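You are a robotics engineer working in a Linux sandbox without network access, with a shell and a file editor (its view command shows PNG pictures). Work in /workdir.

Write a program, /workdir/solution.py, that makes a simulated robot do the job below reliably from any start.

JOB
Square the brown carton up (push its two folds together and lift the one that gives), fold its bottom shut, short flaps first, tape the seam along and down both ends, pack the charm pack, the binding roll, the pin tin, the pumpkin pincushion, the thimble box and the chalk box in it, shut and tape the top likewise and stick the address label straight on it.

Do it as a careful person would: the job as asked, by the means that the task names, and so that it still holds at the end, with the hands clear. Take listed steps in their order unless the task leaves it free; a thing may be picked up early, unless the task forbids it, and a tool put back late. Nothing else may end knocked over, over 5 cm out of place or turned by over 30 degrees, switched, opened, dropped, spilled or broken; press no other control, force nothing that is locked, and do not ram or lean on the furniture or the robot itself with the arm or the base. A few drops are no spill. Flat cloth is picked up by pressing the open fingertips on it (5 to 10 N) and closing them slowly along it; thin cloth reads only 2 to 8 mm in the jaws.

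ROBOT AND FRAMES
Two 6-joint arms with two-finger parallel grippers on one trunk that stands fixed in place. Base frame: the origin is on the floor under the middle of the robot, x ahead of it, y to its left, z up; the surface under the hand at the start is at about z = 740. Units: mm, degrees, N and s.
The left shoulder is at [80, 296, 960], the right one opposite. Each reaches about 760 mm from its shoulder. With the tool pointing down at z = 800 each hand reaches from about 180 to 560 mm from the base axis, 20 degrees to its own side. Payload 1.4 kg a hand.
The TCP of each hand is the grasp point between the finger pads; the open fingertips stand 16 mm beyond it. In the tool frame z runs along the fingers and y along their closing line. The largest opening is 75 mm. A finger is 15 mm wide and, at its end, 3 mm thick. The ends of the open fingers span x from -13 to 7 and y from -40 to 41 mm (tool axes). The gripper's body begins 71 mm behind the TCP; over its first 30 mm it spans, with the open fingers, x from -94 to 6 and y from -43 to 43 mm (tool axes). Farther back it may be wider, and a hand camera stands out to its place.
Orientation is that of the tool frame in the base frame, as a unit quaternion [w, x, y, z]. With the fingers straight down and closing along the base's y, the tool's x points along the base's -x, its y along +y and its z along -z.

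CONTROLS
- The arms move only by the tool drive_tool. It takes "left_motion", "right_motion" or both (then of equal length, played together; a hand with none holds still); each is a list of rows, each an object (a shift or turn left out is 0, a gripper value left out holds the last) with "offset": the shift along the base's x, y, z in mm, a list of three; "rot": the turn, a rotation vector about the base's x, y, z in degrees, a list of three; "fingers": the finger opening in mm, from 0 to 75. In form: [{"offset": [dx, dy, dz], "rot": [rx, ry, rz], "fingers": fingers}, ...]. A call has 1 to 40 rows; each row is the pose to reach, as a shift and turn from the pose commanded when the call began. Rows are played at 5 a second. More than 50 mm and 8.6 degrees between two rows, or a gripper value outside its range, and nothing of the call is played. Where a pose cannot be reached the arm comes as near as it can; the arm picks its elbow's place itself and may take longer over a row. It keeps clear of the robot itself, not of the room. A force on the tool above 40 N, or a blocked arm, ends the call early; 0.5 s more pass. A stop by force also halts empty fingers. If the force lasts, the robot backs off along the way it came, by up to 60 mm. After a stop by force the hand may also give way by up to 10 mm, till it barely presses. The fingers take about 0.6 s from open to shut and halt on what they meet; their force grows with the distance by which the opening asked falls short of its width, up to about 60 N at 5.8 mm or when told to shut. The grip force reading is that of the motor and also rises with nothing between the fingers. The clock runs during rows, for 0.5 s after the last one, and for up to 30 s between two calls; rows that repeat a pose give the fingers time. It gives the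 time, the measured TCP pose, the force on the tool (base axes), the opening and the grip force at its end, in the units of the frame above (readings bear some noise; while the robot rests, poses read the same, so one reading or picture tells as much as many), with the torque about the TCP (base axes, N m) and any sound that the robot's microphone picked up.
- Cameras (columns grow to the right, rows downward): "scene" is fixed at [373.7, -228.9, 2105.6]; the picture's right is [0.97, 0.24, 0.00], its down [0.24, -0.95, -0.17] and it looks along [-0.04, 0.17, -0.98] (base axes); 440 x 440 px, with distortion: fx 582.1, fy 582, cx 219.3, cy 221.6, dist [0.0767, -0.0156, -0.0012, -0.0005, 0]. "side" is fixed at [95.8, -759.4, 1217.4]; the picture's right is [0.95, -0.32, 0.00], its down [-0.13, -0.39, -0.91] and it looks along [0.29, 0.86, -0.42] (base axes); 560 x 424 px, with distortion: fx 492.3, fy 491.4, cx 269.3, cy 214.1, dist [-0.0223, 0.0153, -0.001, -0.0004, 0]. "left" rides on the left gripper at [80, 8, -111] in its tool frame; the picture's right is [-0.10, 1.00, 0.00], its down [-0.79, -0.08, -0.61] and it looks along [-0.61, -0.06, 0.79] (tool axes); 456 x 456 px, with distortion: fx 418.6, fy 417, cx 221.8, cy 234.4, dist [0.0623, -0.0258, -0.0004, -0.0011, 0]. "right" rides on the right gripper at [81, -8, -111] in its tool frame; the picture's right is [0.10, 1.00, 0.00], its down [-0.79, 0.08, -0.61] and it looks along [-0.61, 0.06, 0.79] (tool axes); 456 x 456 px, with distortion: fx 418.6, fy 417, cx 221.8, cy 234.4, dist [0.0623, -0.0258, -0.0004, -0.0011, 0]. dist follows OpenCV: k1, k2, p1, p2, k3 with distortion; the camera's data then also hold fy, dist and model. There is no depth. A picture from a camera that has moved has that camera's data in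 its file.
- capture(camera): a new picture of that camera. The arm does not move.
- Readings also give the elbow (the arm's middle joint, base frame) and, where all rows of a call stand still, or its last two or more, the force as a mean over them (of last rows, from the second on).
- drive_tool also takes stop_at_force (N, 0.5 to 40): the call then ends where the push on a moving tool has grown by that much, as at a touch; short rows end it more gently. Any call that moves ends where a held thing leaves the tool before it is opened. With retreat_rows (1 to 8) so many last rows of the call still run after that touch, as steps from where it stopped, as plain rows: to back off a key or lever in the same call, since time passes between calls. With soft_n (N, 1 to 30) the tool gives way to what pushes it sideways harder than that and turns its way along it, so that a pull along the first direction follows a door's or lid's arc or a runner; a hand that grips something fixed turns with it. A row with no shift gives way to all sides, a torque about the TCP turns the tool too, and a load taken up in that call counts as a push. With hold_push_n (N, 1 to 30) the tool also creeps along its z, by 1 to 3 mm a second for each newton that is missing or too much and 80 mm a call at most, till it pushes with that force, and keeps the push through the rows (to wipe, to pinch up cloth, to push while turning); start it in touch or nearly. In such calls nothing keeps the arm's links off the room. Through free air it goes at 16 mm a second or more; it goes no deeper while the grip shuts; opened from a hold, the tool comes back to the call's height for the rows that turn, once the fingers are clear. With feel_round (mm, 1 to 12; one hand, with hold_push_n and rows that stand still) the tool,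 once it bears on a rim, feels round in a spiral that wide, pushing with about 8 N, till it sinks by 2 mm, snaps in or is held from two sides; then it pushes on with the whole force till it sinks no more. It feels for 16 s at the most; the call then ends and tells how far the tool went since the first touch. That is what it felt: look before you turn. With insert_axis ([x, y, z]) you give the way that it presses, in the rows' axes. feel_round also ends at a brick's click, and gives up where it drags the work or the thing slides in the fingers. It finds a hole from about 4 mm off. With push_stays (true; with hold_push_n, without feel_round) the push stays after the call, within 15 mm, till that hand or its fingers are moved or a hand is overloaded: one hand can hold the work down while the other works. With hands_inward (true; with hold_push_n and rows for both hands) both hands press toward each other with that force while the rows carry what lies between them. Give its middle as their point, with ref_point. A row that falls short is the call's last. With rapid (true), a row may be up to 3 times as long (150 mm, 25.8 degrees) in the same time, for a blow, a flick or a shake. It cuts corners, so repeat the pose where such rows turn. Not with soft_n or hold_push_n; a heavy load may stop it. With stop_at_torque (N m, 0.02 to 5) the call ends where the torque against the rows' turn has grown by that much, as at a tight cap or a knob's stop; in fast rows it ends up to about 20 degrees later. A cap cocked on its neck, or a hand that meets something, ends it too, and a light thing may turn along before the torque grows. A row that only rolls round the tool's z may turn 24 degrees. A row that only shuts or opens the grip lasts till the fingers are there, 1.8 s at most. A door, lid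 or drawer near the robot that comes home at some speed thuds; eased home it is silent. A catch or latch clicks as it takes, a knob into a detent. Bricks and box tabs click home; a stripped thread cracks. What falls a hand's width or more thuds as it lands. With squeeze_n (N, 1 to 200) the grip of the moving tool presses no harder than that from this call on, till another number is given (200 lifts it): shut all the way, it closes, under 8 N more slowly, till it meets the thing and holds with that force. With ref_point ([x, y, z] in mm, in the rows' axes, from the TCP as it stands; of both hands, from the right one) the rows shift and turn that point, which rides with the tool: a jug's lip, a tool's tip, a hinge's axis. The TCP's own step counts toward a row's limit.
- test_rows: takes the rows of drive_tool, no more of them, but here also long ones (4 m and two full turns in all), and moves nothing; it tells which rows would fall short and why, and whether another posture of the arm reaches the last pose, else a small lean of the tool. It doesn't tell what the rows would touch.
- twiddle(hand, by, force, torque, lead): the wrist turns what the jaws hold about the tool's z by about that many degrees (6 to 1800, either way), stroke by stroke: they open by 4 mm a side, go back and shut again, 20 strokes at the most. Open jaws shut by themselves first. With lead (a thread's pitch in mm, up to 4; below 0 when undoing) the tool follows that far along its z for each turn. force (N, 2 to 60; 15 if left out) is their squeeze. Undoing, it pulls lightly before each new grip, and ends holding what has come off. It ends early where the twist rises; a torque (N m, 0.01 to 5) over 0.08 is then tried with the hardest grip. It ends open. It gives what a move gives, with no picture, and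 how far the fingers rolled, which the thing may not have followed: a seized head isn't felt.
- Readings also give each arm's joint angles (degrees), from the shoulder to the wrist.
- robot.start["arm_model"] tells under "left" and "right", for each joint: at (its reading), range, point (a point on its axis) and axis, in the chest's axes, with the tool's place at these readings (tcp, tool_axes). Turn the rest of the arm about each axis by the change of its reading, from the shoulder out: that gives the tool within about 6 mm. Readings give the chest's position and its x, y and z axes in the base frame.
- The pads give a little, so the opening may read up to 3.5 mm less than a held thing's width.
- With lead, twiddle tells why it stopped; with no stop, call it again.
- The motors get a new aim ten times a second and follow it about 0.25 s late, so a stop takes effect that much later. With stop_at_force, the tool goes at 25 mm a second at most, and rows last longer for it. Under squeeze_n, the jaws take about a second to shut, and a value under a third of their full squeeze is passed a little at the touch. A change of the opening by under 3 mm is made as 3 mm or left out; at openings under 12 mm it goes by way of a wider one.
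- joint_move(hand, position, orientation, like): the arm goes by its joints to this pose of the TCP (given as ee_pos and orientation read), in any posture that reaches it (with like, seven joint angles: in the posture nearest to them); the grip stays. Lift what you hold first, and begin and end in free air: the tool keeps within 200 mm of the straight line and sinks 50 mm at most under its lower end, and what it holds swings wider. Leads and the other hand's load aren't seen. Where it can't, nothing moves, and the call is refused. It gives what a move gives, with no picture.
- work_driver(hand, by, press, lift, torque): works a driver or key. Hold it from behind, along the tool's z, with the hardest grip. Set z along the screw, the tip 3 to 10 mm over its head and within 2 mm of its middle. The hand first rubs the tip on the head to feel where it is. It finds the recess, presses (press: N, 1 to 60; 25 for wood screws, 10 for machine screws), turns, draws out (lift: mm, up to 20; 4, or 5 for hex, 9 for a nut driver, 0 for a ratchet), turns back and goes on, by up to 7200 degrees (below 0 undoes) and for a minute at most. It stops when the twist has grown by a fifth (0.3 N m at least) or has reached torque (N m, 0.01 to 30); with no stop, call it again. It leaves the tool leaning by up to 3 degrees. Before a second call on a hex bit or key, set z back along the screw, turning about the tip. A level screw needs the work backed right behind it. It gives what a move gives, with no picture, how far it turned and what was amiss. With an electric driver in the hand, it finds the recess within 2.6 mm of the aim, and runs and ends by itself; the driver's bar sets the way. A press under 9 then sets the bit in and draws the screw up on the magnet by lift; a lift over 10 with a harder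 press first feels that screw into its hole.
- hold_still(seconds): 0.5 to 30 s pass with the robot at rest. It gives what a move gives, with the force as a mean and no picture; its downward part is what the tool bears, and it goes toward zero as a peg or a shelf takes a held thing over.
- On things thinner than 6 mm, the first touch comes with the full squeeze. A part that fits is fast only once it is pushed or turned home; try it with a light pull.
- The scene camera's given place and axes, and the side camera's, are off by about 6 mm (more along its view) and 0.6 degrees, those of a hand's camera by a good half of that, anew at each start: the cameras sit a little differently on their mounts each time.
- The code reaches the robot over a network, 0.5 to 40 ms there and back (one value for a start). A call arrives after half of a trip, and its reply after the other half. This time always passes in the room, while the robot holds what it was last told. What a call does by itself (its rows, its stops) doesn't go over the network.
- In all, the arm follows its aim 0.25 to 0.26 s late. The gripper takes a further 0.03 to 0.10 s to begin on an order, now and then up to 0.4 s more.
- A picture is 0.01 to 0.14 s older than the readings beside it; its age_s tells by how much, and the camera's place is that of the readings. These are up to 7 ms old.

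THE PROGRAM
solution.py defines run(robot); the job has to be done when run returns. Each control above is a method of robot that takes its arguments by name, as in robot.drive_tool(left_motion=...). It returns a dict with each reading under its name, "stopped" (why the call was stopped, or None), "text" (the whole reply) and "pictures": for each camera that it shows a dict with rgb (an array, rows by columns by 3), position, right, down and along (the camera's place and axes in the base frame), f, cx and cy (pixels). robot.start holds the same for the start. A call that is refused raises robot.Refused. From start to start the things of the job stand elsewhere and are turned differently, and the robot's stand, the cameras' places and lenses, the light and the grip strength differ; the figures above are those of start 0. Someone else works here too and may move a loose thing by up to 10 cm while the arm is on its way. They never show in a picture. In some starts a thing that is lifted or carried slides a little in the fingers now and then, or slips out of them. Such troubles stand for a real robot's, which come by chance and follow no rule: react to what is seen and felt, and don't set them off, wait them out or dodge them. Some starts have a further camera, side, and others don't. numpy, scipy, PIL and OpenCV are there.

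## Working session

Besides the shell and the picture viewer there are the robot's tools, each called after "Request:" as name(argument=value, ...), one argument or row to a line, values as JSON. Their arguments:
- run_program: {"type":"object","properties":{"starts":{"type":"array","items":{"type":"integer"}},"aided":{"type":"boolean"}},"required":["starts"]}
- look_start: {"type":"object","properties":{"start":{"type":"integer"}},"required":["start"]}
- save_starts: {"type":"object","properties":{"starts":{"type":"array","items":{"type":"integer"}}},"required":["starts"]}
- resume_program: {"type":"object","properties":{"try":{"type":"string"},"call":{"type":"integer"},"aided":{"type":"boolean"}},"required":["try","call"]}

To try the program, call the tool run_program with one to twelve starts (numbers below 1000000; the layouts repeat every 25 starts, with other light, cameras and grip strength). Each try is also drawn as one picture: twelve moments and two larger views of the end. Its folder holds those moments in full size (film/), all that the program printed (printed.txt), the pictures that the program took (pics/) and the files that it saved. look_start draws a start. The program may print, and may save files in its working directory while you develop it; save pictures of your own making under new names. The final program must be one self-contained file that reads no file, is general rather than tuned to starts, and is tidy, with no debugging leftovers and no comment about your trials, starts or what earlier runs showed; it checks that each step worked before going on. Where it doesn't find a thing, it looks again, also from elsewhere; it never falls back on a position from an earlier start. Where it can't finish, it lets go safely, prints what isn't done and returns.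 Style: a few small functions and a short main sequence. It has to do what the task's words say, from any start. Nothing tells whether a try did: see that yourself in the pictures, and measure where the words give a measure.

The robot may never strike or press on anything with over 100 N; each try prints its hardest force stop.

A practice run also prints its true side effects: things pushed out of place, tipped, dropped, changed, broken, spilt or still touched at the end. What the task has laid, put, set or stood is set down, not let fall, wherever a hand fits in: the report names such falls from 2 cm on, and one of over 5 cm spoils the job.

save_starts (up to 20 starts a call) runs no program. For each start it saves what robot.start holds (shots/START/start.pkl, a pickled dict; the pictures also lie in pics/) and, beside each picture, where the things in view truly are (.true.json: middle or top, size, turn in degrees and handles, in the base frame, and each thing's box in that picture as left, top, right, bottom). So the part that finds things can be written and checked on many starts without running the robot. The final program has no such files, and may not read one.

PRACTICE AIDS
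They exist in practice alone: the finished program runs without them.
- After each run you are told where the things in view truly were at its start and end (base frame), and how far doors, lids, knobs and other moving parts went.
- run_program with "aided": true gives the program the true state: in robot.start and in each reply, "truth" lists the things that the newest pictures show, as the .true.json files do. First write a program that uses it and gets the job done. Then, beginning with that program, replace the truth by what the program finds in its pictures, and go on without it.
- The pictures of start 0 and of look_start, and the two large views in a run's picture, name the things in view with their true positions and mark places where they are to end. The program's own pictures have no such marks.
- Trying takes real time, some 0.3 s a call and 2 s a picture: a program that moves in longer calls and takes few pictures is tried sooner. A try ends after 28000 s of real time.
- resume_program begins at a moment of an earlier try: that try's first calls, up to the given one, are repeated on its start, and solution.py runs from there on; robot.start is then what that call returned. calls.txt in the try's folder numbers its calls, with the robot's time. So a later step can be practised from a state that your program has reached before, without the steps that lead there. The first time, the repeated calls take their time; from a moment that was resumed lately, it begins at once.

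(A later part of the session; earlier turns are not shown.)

View /workdir/v/a.png

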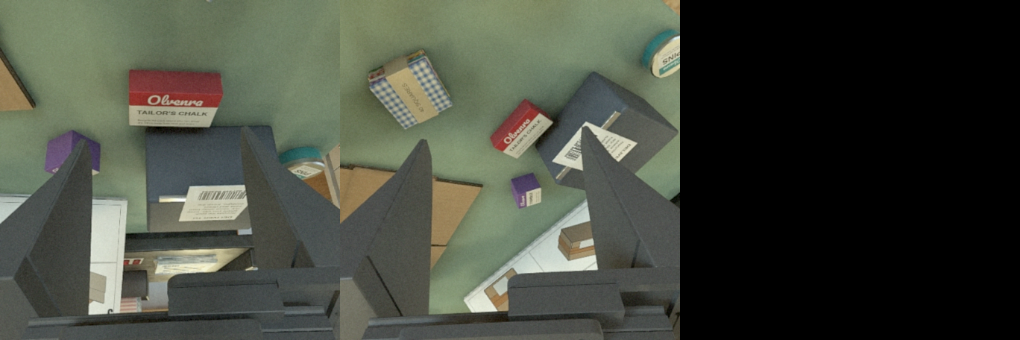

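```bash
cd /workdir; wc -l src/*.py; cat src/base.py src/plan.py
```

```text
   343 src/base.py
   474 src/carton.py
    67 src/dev.py
    52 src/dev0.py
   300 src/goods.py
    79 src/main.py
   208 src/plan.py
   264 src/sight.py
   158 src/tape.py
   255 src/things.py
  2200 total
import contextlib
import dataclasses
import functools
import itertools
import math
import re

import cv2
import numpy as np
from scipy.spatial.distance import cdist
from scipy.spatial.transform import Rotation

TABLE = 740.0
X, Y, Z = np.eye(3)
FINGERTIPS = 16 * Z  # in tool axes
SIDE = {"left": 1.0, "right": -1.0}
OTHER = {"left": "right", "right": "left"}
LIMITS = np.array([[-148, 173], [-88, 118], [20, 175], [-88, 88], [2, 178], [-118, 118]], float)
SAG = np.array([0, 0.055, 0.07, 0.3, 0.9, 0])  # degrees for each N m at a joint
PLAY = 0.1  # degrees of slack either way in the first joint
FRICTION = np.array([0.3, 0.7, 0.7, 0.07, 0.03, 0.03])  # N m
STIFFNESS = np.radians([80, 80, 80, 10, 10, 10])  # N m for each degree that a motor trails its aim


class Failed(Exception):
    """A step could not be done."""


class NoRoom(Failed):
    """A thing was left where it is, for want of room."""


def check(condition, trouble):
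    if not condition:
        raise Failed(trouble)


# ---------------------------------------------------------------- geometry

def vec(*a):
    return np.array(a, float)


def norm(v):
    return float(np.linalg.norm(v))


def unit(v):
    return np.asarray(v, float) / norm(v)


def wrap(deg, period=360.0):
    return (deg + period / 2) % period - period / 2


def cos(deg):
    return np.cos(np.radians(deg))


def sin(deg):
    return np.sin(np.radians(deg))


def heading(v):
    return math.degrees(math.atan2(v[1], v[0]))


def rotmat(v):
    return cv2.Rodrigues(np.radians(np.asarray(v, float)))[0]


def rotvec(R):
    return np.degrees(Rotation.from_matrix(R).as_rotvec())


class Pose:
    """A place and an orientation; pose * pose chains them and pose * points moves points."""

    def __init__(self, p=(0, 0, 0), R=None):
        self.p = np.array(p, float)
        self.R = np.eye(3) if R is None else R

    def __mul__(self, other):
        if isinstance(other, Pose):
            return Pose(self.p + self.R @ other.p, self.R @ other.R)
        return np.asarray(other, float) @ self.R.T + self.p

    def __add__(self, shift):
        return Pose(self.p + shift, self.R)

    def inv(self):
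        return Pose(-self.R.T @ self.p, self.R.T)

    def toward(self, other, share):
        return Pose(self.p + share * (other.p - self.p), rotmat(share * rotvec(other.R @ self.R.T)) @ self.R)

    def gap(self, other):
        """Millimetres and degrees to another pose."""
        return norm(other.p - self.p), norm(rotvec(other.R @ self.R.T))


def axes(along, camera_side):
    """Tool axes with the fingers along one direction and the camera toward another."""
    z = unit(along)
    x = unit(camera_side - z * np.dot(camera_side, z))
    return np.column_stack([x, np.cross(z, x), z])


DOWN = axes(-Z, -X)


# ---------------------------------------------------------------- arm model

def shoulder(hand):
    return vec(60, 300 * SIDE[hand], 960)


def joints(hand, pose):
    """Joint angles for a pose, and by how many degrees they keep inside their ranges."""
    s, R = SIDE[hand], pose.R
    w = pose.p - 166.3 * R[:, 2] - 44.0 * R[:, 0] - shoulder(hand)
    az = math.atan2(w[1], w[0])
    c, n = math.cos(az), math.sin(az)
    A = np.array([[c, n, 0], [-n, c, 0], [0, 0, 1]]) @ R
    yaw = math.asin(max(-1.0, min(1.0, A[1, 2])))
    pitch = math.atan2(-A[2, 2], A[0, 2])
    roll = math.atan2(A[1, 0], A[1, 1])
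    r = math.hypot(w[0], w[1]) - 20 - 74 * math.cos(pitch)
    h = w[2] + 74 * math.sin(pitch)
    reach = math.hypot(r, h)
    d = min(max(reach, 20.0), 516.0)
    lift = math.atan2(r, h) - math.acos((264 ** 2 + d * d - 252.24 ** 2) / (528 * d))
    elbow = math.pi - math.acos((264 ** 2 + 252.24 ** 2 - d * d) / (528 * 252.24)) + 0.24017
    q = np.degrees([-s * az, lift, elbow, pitch + math.pi / 2 - lift - elbow,
                    math.pi / 2 + s * yaw, -s * roll])
    return q, min((q - LIMITS[:, 0]).min(), (LIMITS[:, 1] - q).min(), 515 - reach)


def forward(hand, q):
    """The tool's pose at these joint angles, and each joint's point and axis."""
    s = SIDE[hand]
    links = ((shoulder(hand), -s * Z, q[0]), (20 * X, Y, q[1]), (264 * Z, Y, q[2] - 90),
             (vec(245, 0, 60), Y, q[3]), (74 * X, s * Z, q[4] - 90), (0 * X, -s * X, q[5]))
    p, R, points, hinges = np.zeros(3), np.eye(3), [], []
    for shift, axis, angle in links:
        p = p + R @ shift
        points.append(p)
        hinges.append(R @ axis)
        R = R @ rotmat(axis * angle)
    tool = Pose(p + R @ vec(166.3, 0, -44), R @ np.column_stack([-Z, Y, X]))
    return tool, np.array(points), np.array(hinges)


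def sag(hand, q):
    """How far each joint gives under the arm's own weight."""
    tool, P, A = forward(hand, q)
    centres = np.array([(P[1] + P[2]) / 2, (P[2] + P[3]) / 2, P[4], P[4] + 20 * tool.R[:, 2], P[4] + 80 * tool.R[:, 2]])
    weights = vec(1.3, 0.9, 0.45, 0.35, 0.6) * 9.81e-3
    moments = np.array([weights[max(j - 1, 0):] @ (centres[max(j - 1, 0):] - P[j]) for j in range(6)])
    return SAG * (moments[:, 0] * A[:, 1] - moments[:, 1] * A[:, 0])


def subdivide(hands, a, b):
    """Even steps between two sets of joint angles, each short enough for one row."""
    count, haste = 0.5, 2
    while haste > 1:
        count = math.ceil(count * haste)
        steps = np.linspace(a, b, count + 1)
        ways = [[forward(hand, q[k])[0] for q in steps] for k, hand in enumerate(hands)]
        haste = np.max([p.gap(q) / vec(44, 7.6) for way in ways for p, q in zip(way, way[1:])])
    return steps[1:]


class Arm:
    """One arm, with the errors between what its motors read and where it truly is."""

    def __init__(self, name):
        self.name = name
        self.motors = np.zeros(6)
        self.errors = np.zeros(15)  # joint offsets, base shift, camera shift, camera turn
        self.push = np.zeros(3)  # the force that the tool is to exert
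        self.point = FINGERTIPS  # where on the tool it does so
        self.carried = None  # the name of what it carries, and the grasp
        self.load = (0.0, np.zeros(3))  # the weight carried, and where on the tool
        self.held = np.zeros((0, 4))  # balls that fill what is carried, in tool axes
        self.idle = True  # whether it may be sent out of the other arm's way
        self.astray = False  # whether a stop has left its aim known only roughly

    def true(self, q):
        return forward(self.name, q + self.errors[:6] + sag(self.name, q))[0] + self.errors[6:9]

    def angles(self, pose):
        q = joints(self.name, pose + -self.errors[6:9])[0] - self.errors[:6]
        return q - sag(self.name, q)

    def command(self, pose, push):
        """The motor angles to aim at for the soft arm to stand at a pose while it pushes, short of aiming into the robot's body."""
        q = self.angles(pose)
        tool, P, A = forward(self.name, q)
        moments = np.cross(tool * self.point - P, push) + np.cross(tool * self.load[1] - P, Z * self.load[0])
        torques = (moments * A).sum(1) / 1000
        for share in (1, 0.9, 0.8, 0.7, 0.6, 0.5):
            aim = np.clip(q + share * (torques / STIFFNESS + torques * SAG), *LIMITS.T)
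            if not push.any() or off_body(self, aim) > -2:
                break
        return aim

    def give(self, way):
        """The millimetres that the working point yields to a newton in a direction."""
        tool, P, A = forward(self.name, self.angles(self.goal))
        return (np.cross(A, tool * self.point - P) @ way) ** 2 @ np.radians(1 / STIFFNESS) / 1000

    @property
    def lag(self):
        return self.goal * self.point - self.pose * self.point

    def margin(self, pose):
        q, room = joints(self.name, pose + -self.errors[6:9])
        q = q - self.errors[:6]
        return min(room, (q - LIMITS[:, 0]).min(), (LIMITS[:, 1] - q).min(), (q[2] - 35) / 2)

    def update(self, reply):
        w, x, y, z = reply[self.name + "_orientation"]
        self.read = Pose(reply[self.name + "_ee_pos"], Rotation.from_quat([x, y, z, w]).as_matrix())
        q = joints(self.name, self.read)[0]
        self.motors = vec(np.clip(self.motors[0], q[0] - PLAY, q[0] + PLAY), *q[1:])
        self.force = np.array(reply[self.name + "_wrist_force"])
        self.width = reply[self.name + "_gripper_width"]

    @property
    def q(self):
        """The joint angles, less what the joints give under the tool's push."""
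        torques = STIFFNESS * (joints(self.name, self.aim)[0] - self.motors)
        return self.motors - SAG * (torques - np.clip(torques, -FRICTION, FRICTION))

    @property
    def pose(self):
        return self.true(self.q)


class Rig:
    """The robot, driven in true poses."""

    def __init__(self, robot):
        self.robot = robot
        self.left, self.right = Arm("left"), Arm("right")
        self.arms = {"left": self.left, "right": self.right}
        self.errors = np.zeros(6)  # shift and turn of the scene camera
        self.greens = {}  # the table's tints in each camera
        self.things = {}  # the blocks that each known thing fills
        self.frames = {}  # where each was last seen
        self.homes = {}  # and where it was first picked up
        self.carton = None
        self.doubts = ()  # how else the carton may be
        self.spot = None  # the frame on the table in which the carton is worked on
        self.table = None  # a map of the table
        self.note(robot.start)
        for arm in self.arms.values():
            arm.aim = arm.read
            arm.goal = arm.pose

    def blocks(self, *but):
        return [b for name, blocks in self.things.items() if name not in but for b in blocks]

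    def note(self, reply):
        self.reply = reply
        for arm in self.arms.values():
            arm.update(reply)

    def play(self, tracks, fingers=None, **options):
        """Plays a list of (pose, push) for each hand, easing in and out."""
        arms = [self.arms[name] for name in tracks]
        stations = [[joints(arm.name, arm.aim)[0]] + [arm.command(*row) for row in tracks[arm.name]] for arm in arms]
        stations = np.array(stations).swapaxes(0, 1)
        for arm in arms:
            arm.idle = False
        steps = [stations[0]] + [q for a, b in zip(stations, stations[1:]) for q in subdivide(list(tracks), a, b)]
        for first in range(0, len(steps) - 1, 38):
            q = np.pad(steps[first:first + 39], ((1, 2), (0, 0), (0, 0)), "edge")
            aims = [[forward(name, a)[0] for a in (q[:-2, k] + q[1:-1, k] + q[2:, k]) / 3] for k, name in enumerate(tracks)]
            for arm, poses in zip(arms, aims):
                rows = [{"offset": (a.p - arm.aim.p).tolist(), "rot": rotvec(a.R @ arm.aim.R.T).tolist()} for a in poses]
                if fingers and arm.name in fingers:
                    rows[0]["fingers"] = float(fingers[arm.name])
                options[arm.name + "_motion"] = rows
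            self.note(self.robot.drive_tool(**options))
            short = re.search(r"as far as the arm can: rows? (\d+)", self.reply["text"])
            if self.reply["stopped"]:
                self.break_off({arm: arm.read for arm in self.arms.values()})
            if short:
                self.break_off({arm: [arm.aim, *poses][int(short[1]) - 1] for arm, poses in zip(arms, aims)})
            for arm, poses in zip(arms, aims):
                arm.aim, (arm.goal, arm.push) = poses[-1], tracks[arm.name][-1]

    def break_off(self, aims):
        """Notes where a call that ended early has left the arms aimed."""
        for arm, aim in aims.items():
            arm.aim, arm.astray = aim, True
            arm.goal, arm.push = arm.pose, np.zeros(3)
        raise Failed("an arm was stopped")

    def settle(self, arm):
        """Tells an arm in free air its aim outright, so that rows count from a known pose again."""
        x, y, z, w = Rotation.from_matrix(arm.aim.R).as_quat()
        with contextlib.suppress(self.robot.Refused):
            self.note(self.robot.joint_move(hand=arm.name, position=arm.aim.p.tolist(), orientation=[w, x, y, z]))
            arm.astray = False

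    def move(self, speed=150, spin=36, fingers=None, push=None, rest=0, **goals):
        """Moves the hands in straight lines through their waypoints, in step; a new push builds up on the first leg."""
        ways = {name: goals.pop(name) for name in SIDE if name in goals}
        ways = {name: [self.arms[name].goal] + (w if isinstance(w, list) else [w]) for name, w in ways.items()}
        pushes = {name: (self.arms[name].push, (push or {}).get(name, np.zeros(3))) for name in ways}
        tracks = {name: [] for name in ways}
        for k in range(1, max(map(len, ways.values()))):
            legs = {name: (w[min(k - 1, len(w) - 1)], w[min(k, len(w) - 1)]) for name, w in ways.items()}
            far, angle = np.max([a.gap(b) for a, b in legs.values()], axis=0)
            change = max(norm(b - a) for a, b in pushes.values()) if k == 1 else 0
            rows = max(1, math.ceil(5 * max(far / speed, angle / spin) + change / 4 - 0.01))
            for name, (a, b) in legs.items():
                old, new = pushes[name]
                tracks[name] += [(a.toward(b, s), new if k > 1 else old + s * (new - old)) for s in np.arange(1, rows + 1) / rows]
        self.play({name: t + t[-1:] * rest for name, t in tracks.items()}, fingers, **goals)

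    def lead(self, hand, poses, ways=None, near=4):
        """Leads a hand through poses against a spring, pushing each way as hard as it takes."""
        arm = self.arms[hand]
        force = norm(arm.push)
        for pose, way in zip(poses, ways or itertools.repeat(-Z)):
            for _ in range(6):
                self.move(speed=60, push={hand: force * way}, **{hand: pose})
                lag = arm.lag @ way
                force = np.clip(force + 1.5 * lag / (arm.give(way) + 0.3), 0, 14)
                if abs(lag) < near:
                    break
            check(lag < 14, "something is in a hand's way")

    def wait(self, seconds):
        self.note(self.robot.hold_still(seconds=seconds))

    def grip(self, rows=2, squeeze=None, **widths):
        options = {} if squeeze is None else {"squeeze_n": squeeze}
        self.play({name: [(self.arms[name].goal, self.arms[name].push)] * rows for name in widths}, widths, **options)


# ---------------------------------------------------------------- keeping clear

CUBE = np.array(list(itertools.product((-1, 1), repeat=3)))


class Block:
    """A box-shaped obstacle."""

    def __init__(self, pose, size):
        self.pose, self.half = pose, np.asarray(size, float) / 2

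    @property
    def corners(self):
        return self.pose * (CUBE * self.half)


def upright(p, yaw=0.0):
    return Pose(p, rotmat(yaw * Z))


def tip(p, R):
    """The tool pose with these axes whose fingertips are at p."""
    return Pose(p - 16 * R[:, 2], R)


def attitudes(hand, p, leans=(10, 22, 34, 46, 58, 68), turns=range(-90, 91, 30), rolls=range(-100, 101, 25)):
    """Tool axes to choose from at a point: leaning away from the shoulder, turned to either side, and rolled."""
    out = heading(p - shoulder(hand))
    return [rotmat((out + t) * Z) @ rotmat(-a * Y) @ rotmat((r - t) * Z) @ DOWN for a in leans for t in turns for r in rolls]


def sticks(R, normal):
    """Whether fingertips with these axes meet a face with their pads; the rest of a finger is slippery."""
    x, y, z = normal @ R
    return abs(x) < -0.9 * z and abs(y) < sin(55)


@functools.cache
def gripper_balls(width):
    """Balls (x, y, z, radius) that fill the gripper in tool axes, the fingertips first."""
    finger = ((16, 2, (-5, 4)), (0, 4.5, (-19, -8, 2)), (-18, 7.5, (-32, -16, -1)), (-34, 10, (-52, -28, -4)), (-52, 12, (-84, -58, -32, -6)))
    balls = [(x, s * (width / 2 + r), z, r) for z, r, xs in finger for x in xs for s in (1, -1)]
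    balls += [(x, y, -68, 13) for x in (-82, -57, -32, -7) for y in (-31, 0, 31)]
    balls += [(-44, 0, z, 31) for z in (-95, -120, -145, -170)]
    return np.array(balls + [(x, 0, -117, 8) for x in (0, 20, 40, 60)] + [(88, 0, -113, 22)], float)


def lowest(pose, width):
    """The height of the gripper's lowest point."""
    balls = gripper_balls(round(width))
    return ((pose * balls[:, :3])[:, 2] - balls[:, 3]).min()


def arm_balls(arm, pose, width):
    """Balls that fill the gripper, the wrist and the arm, and last what it holds."""
    s, q = SIDE[arm.name], joints(arm.name, pose)[0]
    out = vec(cos(q[0]), -s * sin(q[0]), 0)
    pitch = q[1:4].sum() - 90
    ahead, above = out * cos(pitch) - Z * sin(pitch), out * sin(pitch) + Z * cos(pitch)
    wrist = pose * vec(-44, 0, -166.3)
    root = shoulder(arm.name) + 20 * out
    elbow = root + 264 * (out * sin(q[1]) + Z * cos(q[1]))
    shares = np.array([[0], [0.2], [0.4], [0.6], [0.8]])
    links = np.vstack([wrist + 40 * above, wrist + 80 * above, wrist - 37 * ahead,
                       (wrist - 74 * ahead) * (1 - shares) + elbow * shares, elbow * (1 - shares) + root * shares])
    balls = gripper_balls(round(width))
    return (np.vstack([pose * balls[:, :3], links, pose * arm.held[:, :3]]),
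            np.concatenate([balls[:, 3], [38] * 8, [72], [38] * 4, arm.held[:, 3]]))


def distances(points, blocks):
    """Signed distance from each point to the nearest block."""
    p, R, half = (np.array(a) for a in zip(*((b.pose.p, b.pose.R, b.half) for b in blocks)))
    d = np.abs((points - p[:, None]) @ R) - half[:, None]
    return (np.linalg.norm(np.maximum(d, 0), axis=2) + np.minimum(d.max(2), 0)).min(0)


def lining(blocks):
    """Balls (x, y, z, radius) that line the sides of some lying blocks."""
    balls = []
    for block in blocks:
        radius = max(10, block.half.min())
        xs, ys = (np.linspace(-1, 1, 1 + math.ceil(half / radius)) for half in block.half[:2])
        centres = block.pose * ([(x, y, 0) for x in xs for y in ys if 1 in (abs(x), abs(y))] * (block.half - radius))
        balls.append(np.insert(centres, 3, radius, 1))
    return np.vstack(balls)


def apart(blocks, others):
    """The gap between two sets of blocks."""
    balls = lining(blocks)
    return (distances(balls[:, :3], others) - balls[:, 3]).min()


def between(one, other):
    """The gap between two sets of balls."""
    return (cdist(one[0], other[0]) - one[1][:, None] - other[1]).min()


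BODY = [Block(Pose(p), size) for p, size in (((55, 300, 930), (115, 115, 140)), ((55, -300, 930), (115, 115, 140)),
                                             ((40, 0, 845), (260, 860, 80)), ((-55, 0, 1300), (80, 80, 900)))]


def off_body(arm, q):
    """The gap between the robot's body and a hand or its wrist at these motor angles."""
    points, radii = arm_balls(arm, forward(arm.name, q)[0], arm.width)
    return (distances(points[:56], BODY) - radii[:56]).min()


def gap(arm, pose, width, blocks, touched=(), other=None):
    """The millimetres that an arm keeps from everything; its fingertips may meet the table and what is touched."""
    points, radii = balls = arm_balls(arm, pose, width)
    gaps = [(points[10:, 2] - radii[10:]).min() + 8 - TABLE]
    if (distances(points[:56], BODY) - radii[:56]).min() < 45:
        gaps.append(off_body(arm, arm.angles(pose)))
    if blocks:
        gaps.append((distances(points, blocks) - radii).min())
    if touched:
        gaps.append((distances(points[16:], touched) - radii[16:]).min())
    if other:
        gaps.append(between(balls, other) - 10)
    return min(gaps)


def room(arm, pose, *surroundings):
    """The least that a pose leaves to spare, in degrees of a joint or in millimetres."""
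    margin = arm.margin(pose)
    return margin - 50 if margin < 0 else min(margin, gap(arm, pose, *surroundings))


def route(hand, start, end, spare):
    """Joint angles that lead from start to end and keep clear, grown as a tree from either end."""
    ends = [(q, spare(q) - 2) for q in (start, end)]

    def free(a, b):
        steps = np.linspace(a, b, 2 + int(np.abs(b - a).max() / 2))
        return all(spare(q) >= min(20, *(least + norm(q - e) / 2 for e, least in ends)) for q in steps[::-1])

    if free(start, end):
        return [start, end]
    trees, rng = ([[start]], [[end]]), np.random.default_rng(0)
    for k in range(3000):
        mine, theirs = trees[k % 2], trees[1 - k % 2]
        way = mine[int(len(mine) * rng.random() ** 2)]
        q = np.clip(way[-1] + rng.normal(0, 1, 6) * rng.uniform(5, 30), LIMITS[:, 0] + 8, LIMITS[:, 1] - 8)
        if k % 4 < 2:
            q = joints(hand, forward(hand, way[-1])[0] + (rng.normal(0, 0.6, 3) + Z) * rng.uniform(10, 70))[0].clip(*LIMITS.T)
        if free(way[-1], q):
            mine.append(way + [q])
            near = min(theirs, key=lambda w: norm(w[-1] - q))
            if free(q, near[-1]):
                return (mine[-1] + near[::-1])[::-1 if k % 2 else 1]
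    raise Failed("no free way for the arm")


def partner(g, hand):
    """The balls of the other arm, unless it can make way."""
    other = g.arms[OTHER[hand]]
    return None if other.idle else arm_balls(other, other.pose, other.width)


def travel(g, hand, goal, width=None):
    """Takes a hand to a pose, clear of everything, and sets its fingers."""
    arm, other, blocks = g.arms[hand], g.arms[OTHER[hand]], g.blocks()
    start, end = arm.angles(arm.goal), arm.angles(goal)
    if width is not None and width < arm.width - 5:
        g.grip(**{hand: width})
    arm.idle, balls = False, arm_balls(other, other.pose, other.width)
    if other.idle and min(between(arm_balls(arm, arm.true(q), 75), balls) for q in np.linspace(start, end, 12)) < 50:
        park(g, other.name)
        balls = arm_balls(other, other.pose, other.width)

    def spare(q):
        pose = forward(hand, q)[0]
        sound = norm(joints(hand, pose)[0] - q) < 1 and norm((pose * vec(-44, 0, -166) - shoulder(hand))[:2]) > 70
        return gap(arm, arm.true(q), max(arm.width, width or 0), blocks, (), balls) if sound else -np.inf

    if arm.margin(goal) < -5 or spare(end) < -5:
        raise Failed(f"the {hand} hand cannot get to {np.round(goal.p)}")
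    g.play({hand: [(arm.true(q), 0 * Z) for q in route(hand, start, end, spare)[1:]]}, None if width is None else {hand: width})
    if arm.astray:
        g.settle(arm)


def best(options, rate):
    """The option whose worst rating is highest, and that rating; rate yields an option's ratings one by one."""
    winner, record = None, -np.inf
    for option in options:
        worst = np.inf
        for rating in rate(option):
            worst = min(worst, rating)
            if worst <= record:
                break
        else:
            winner, record = option, worst
    return winner, record


PARK = {hand: Pose((230, 480 * s, 990), rotmat(30 * s * Z) @ DOWN) for hand, s in SIDE.items()}


def park(g, *hands):
    for hand in hands or SIDE:
        if g.arms[hand].goal.gap(PARK[hand])[0] > 20:
            travel(g, hand, PARK[hand])
        g.arms[hand].idle = True
```

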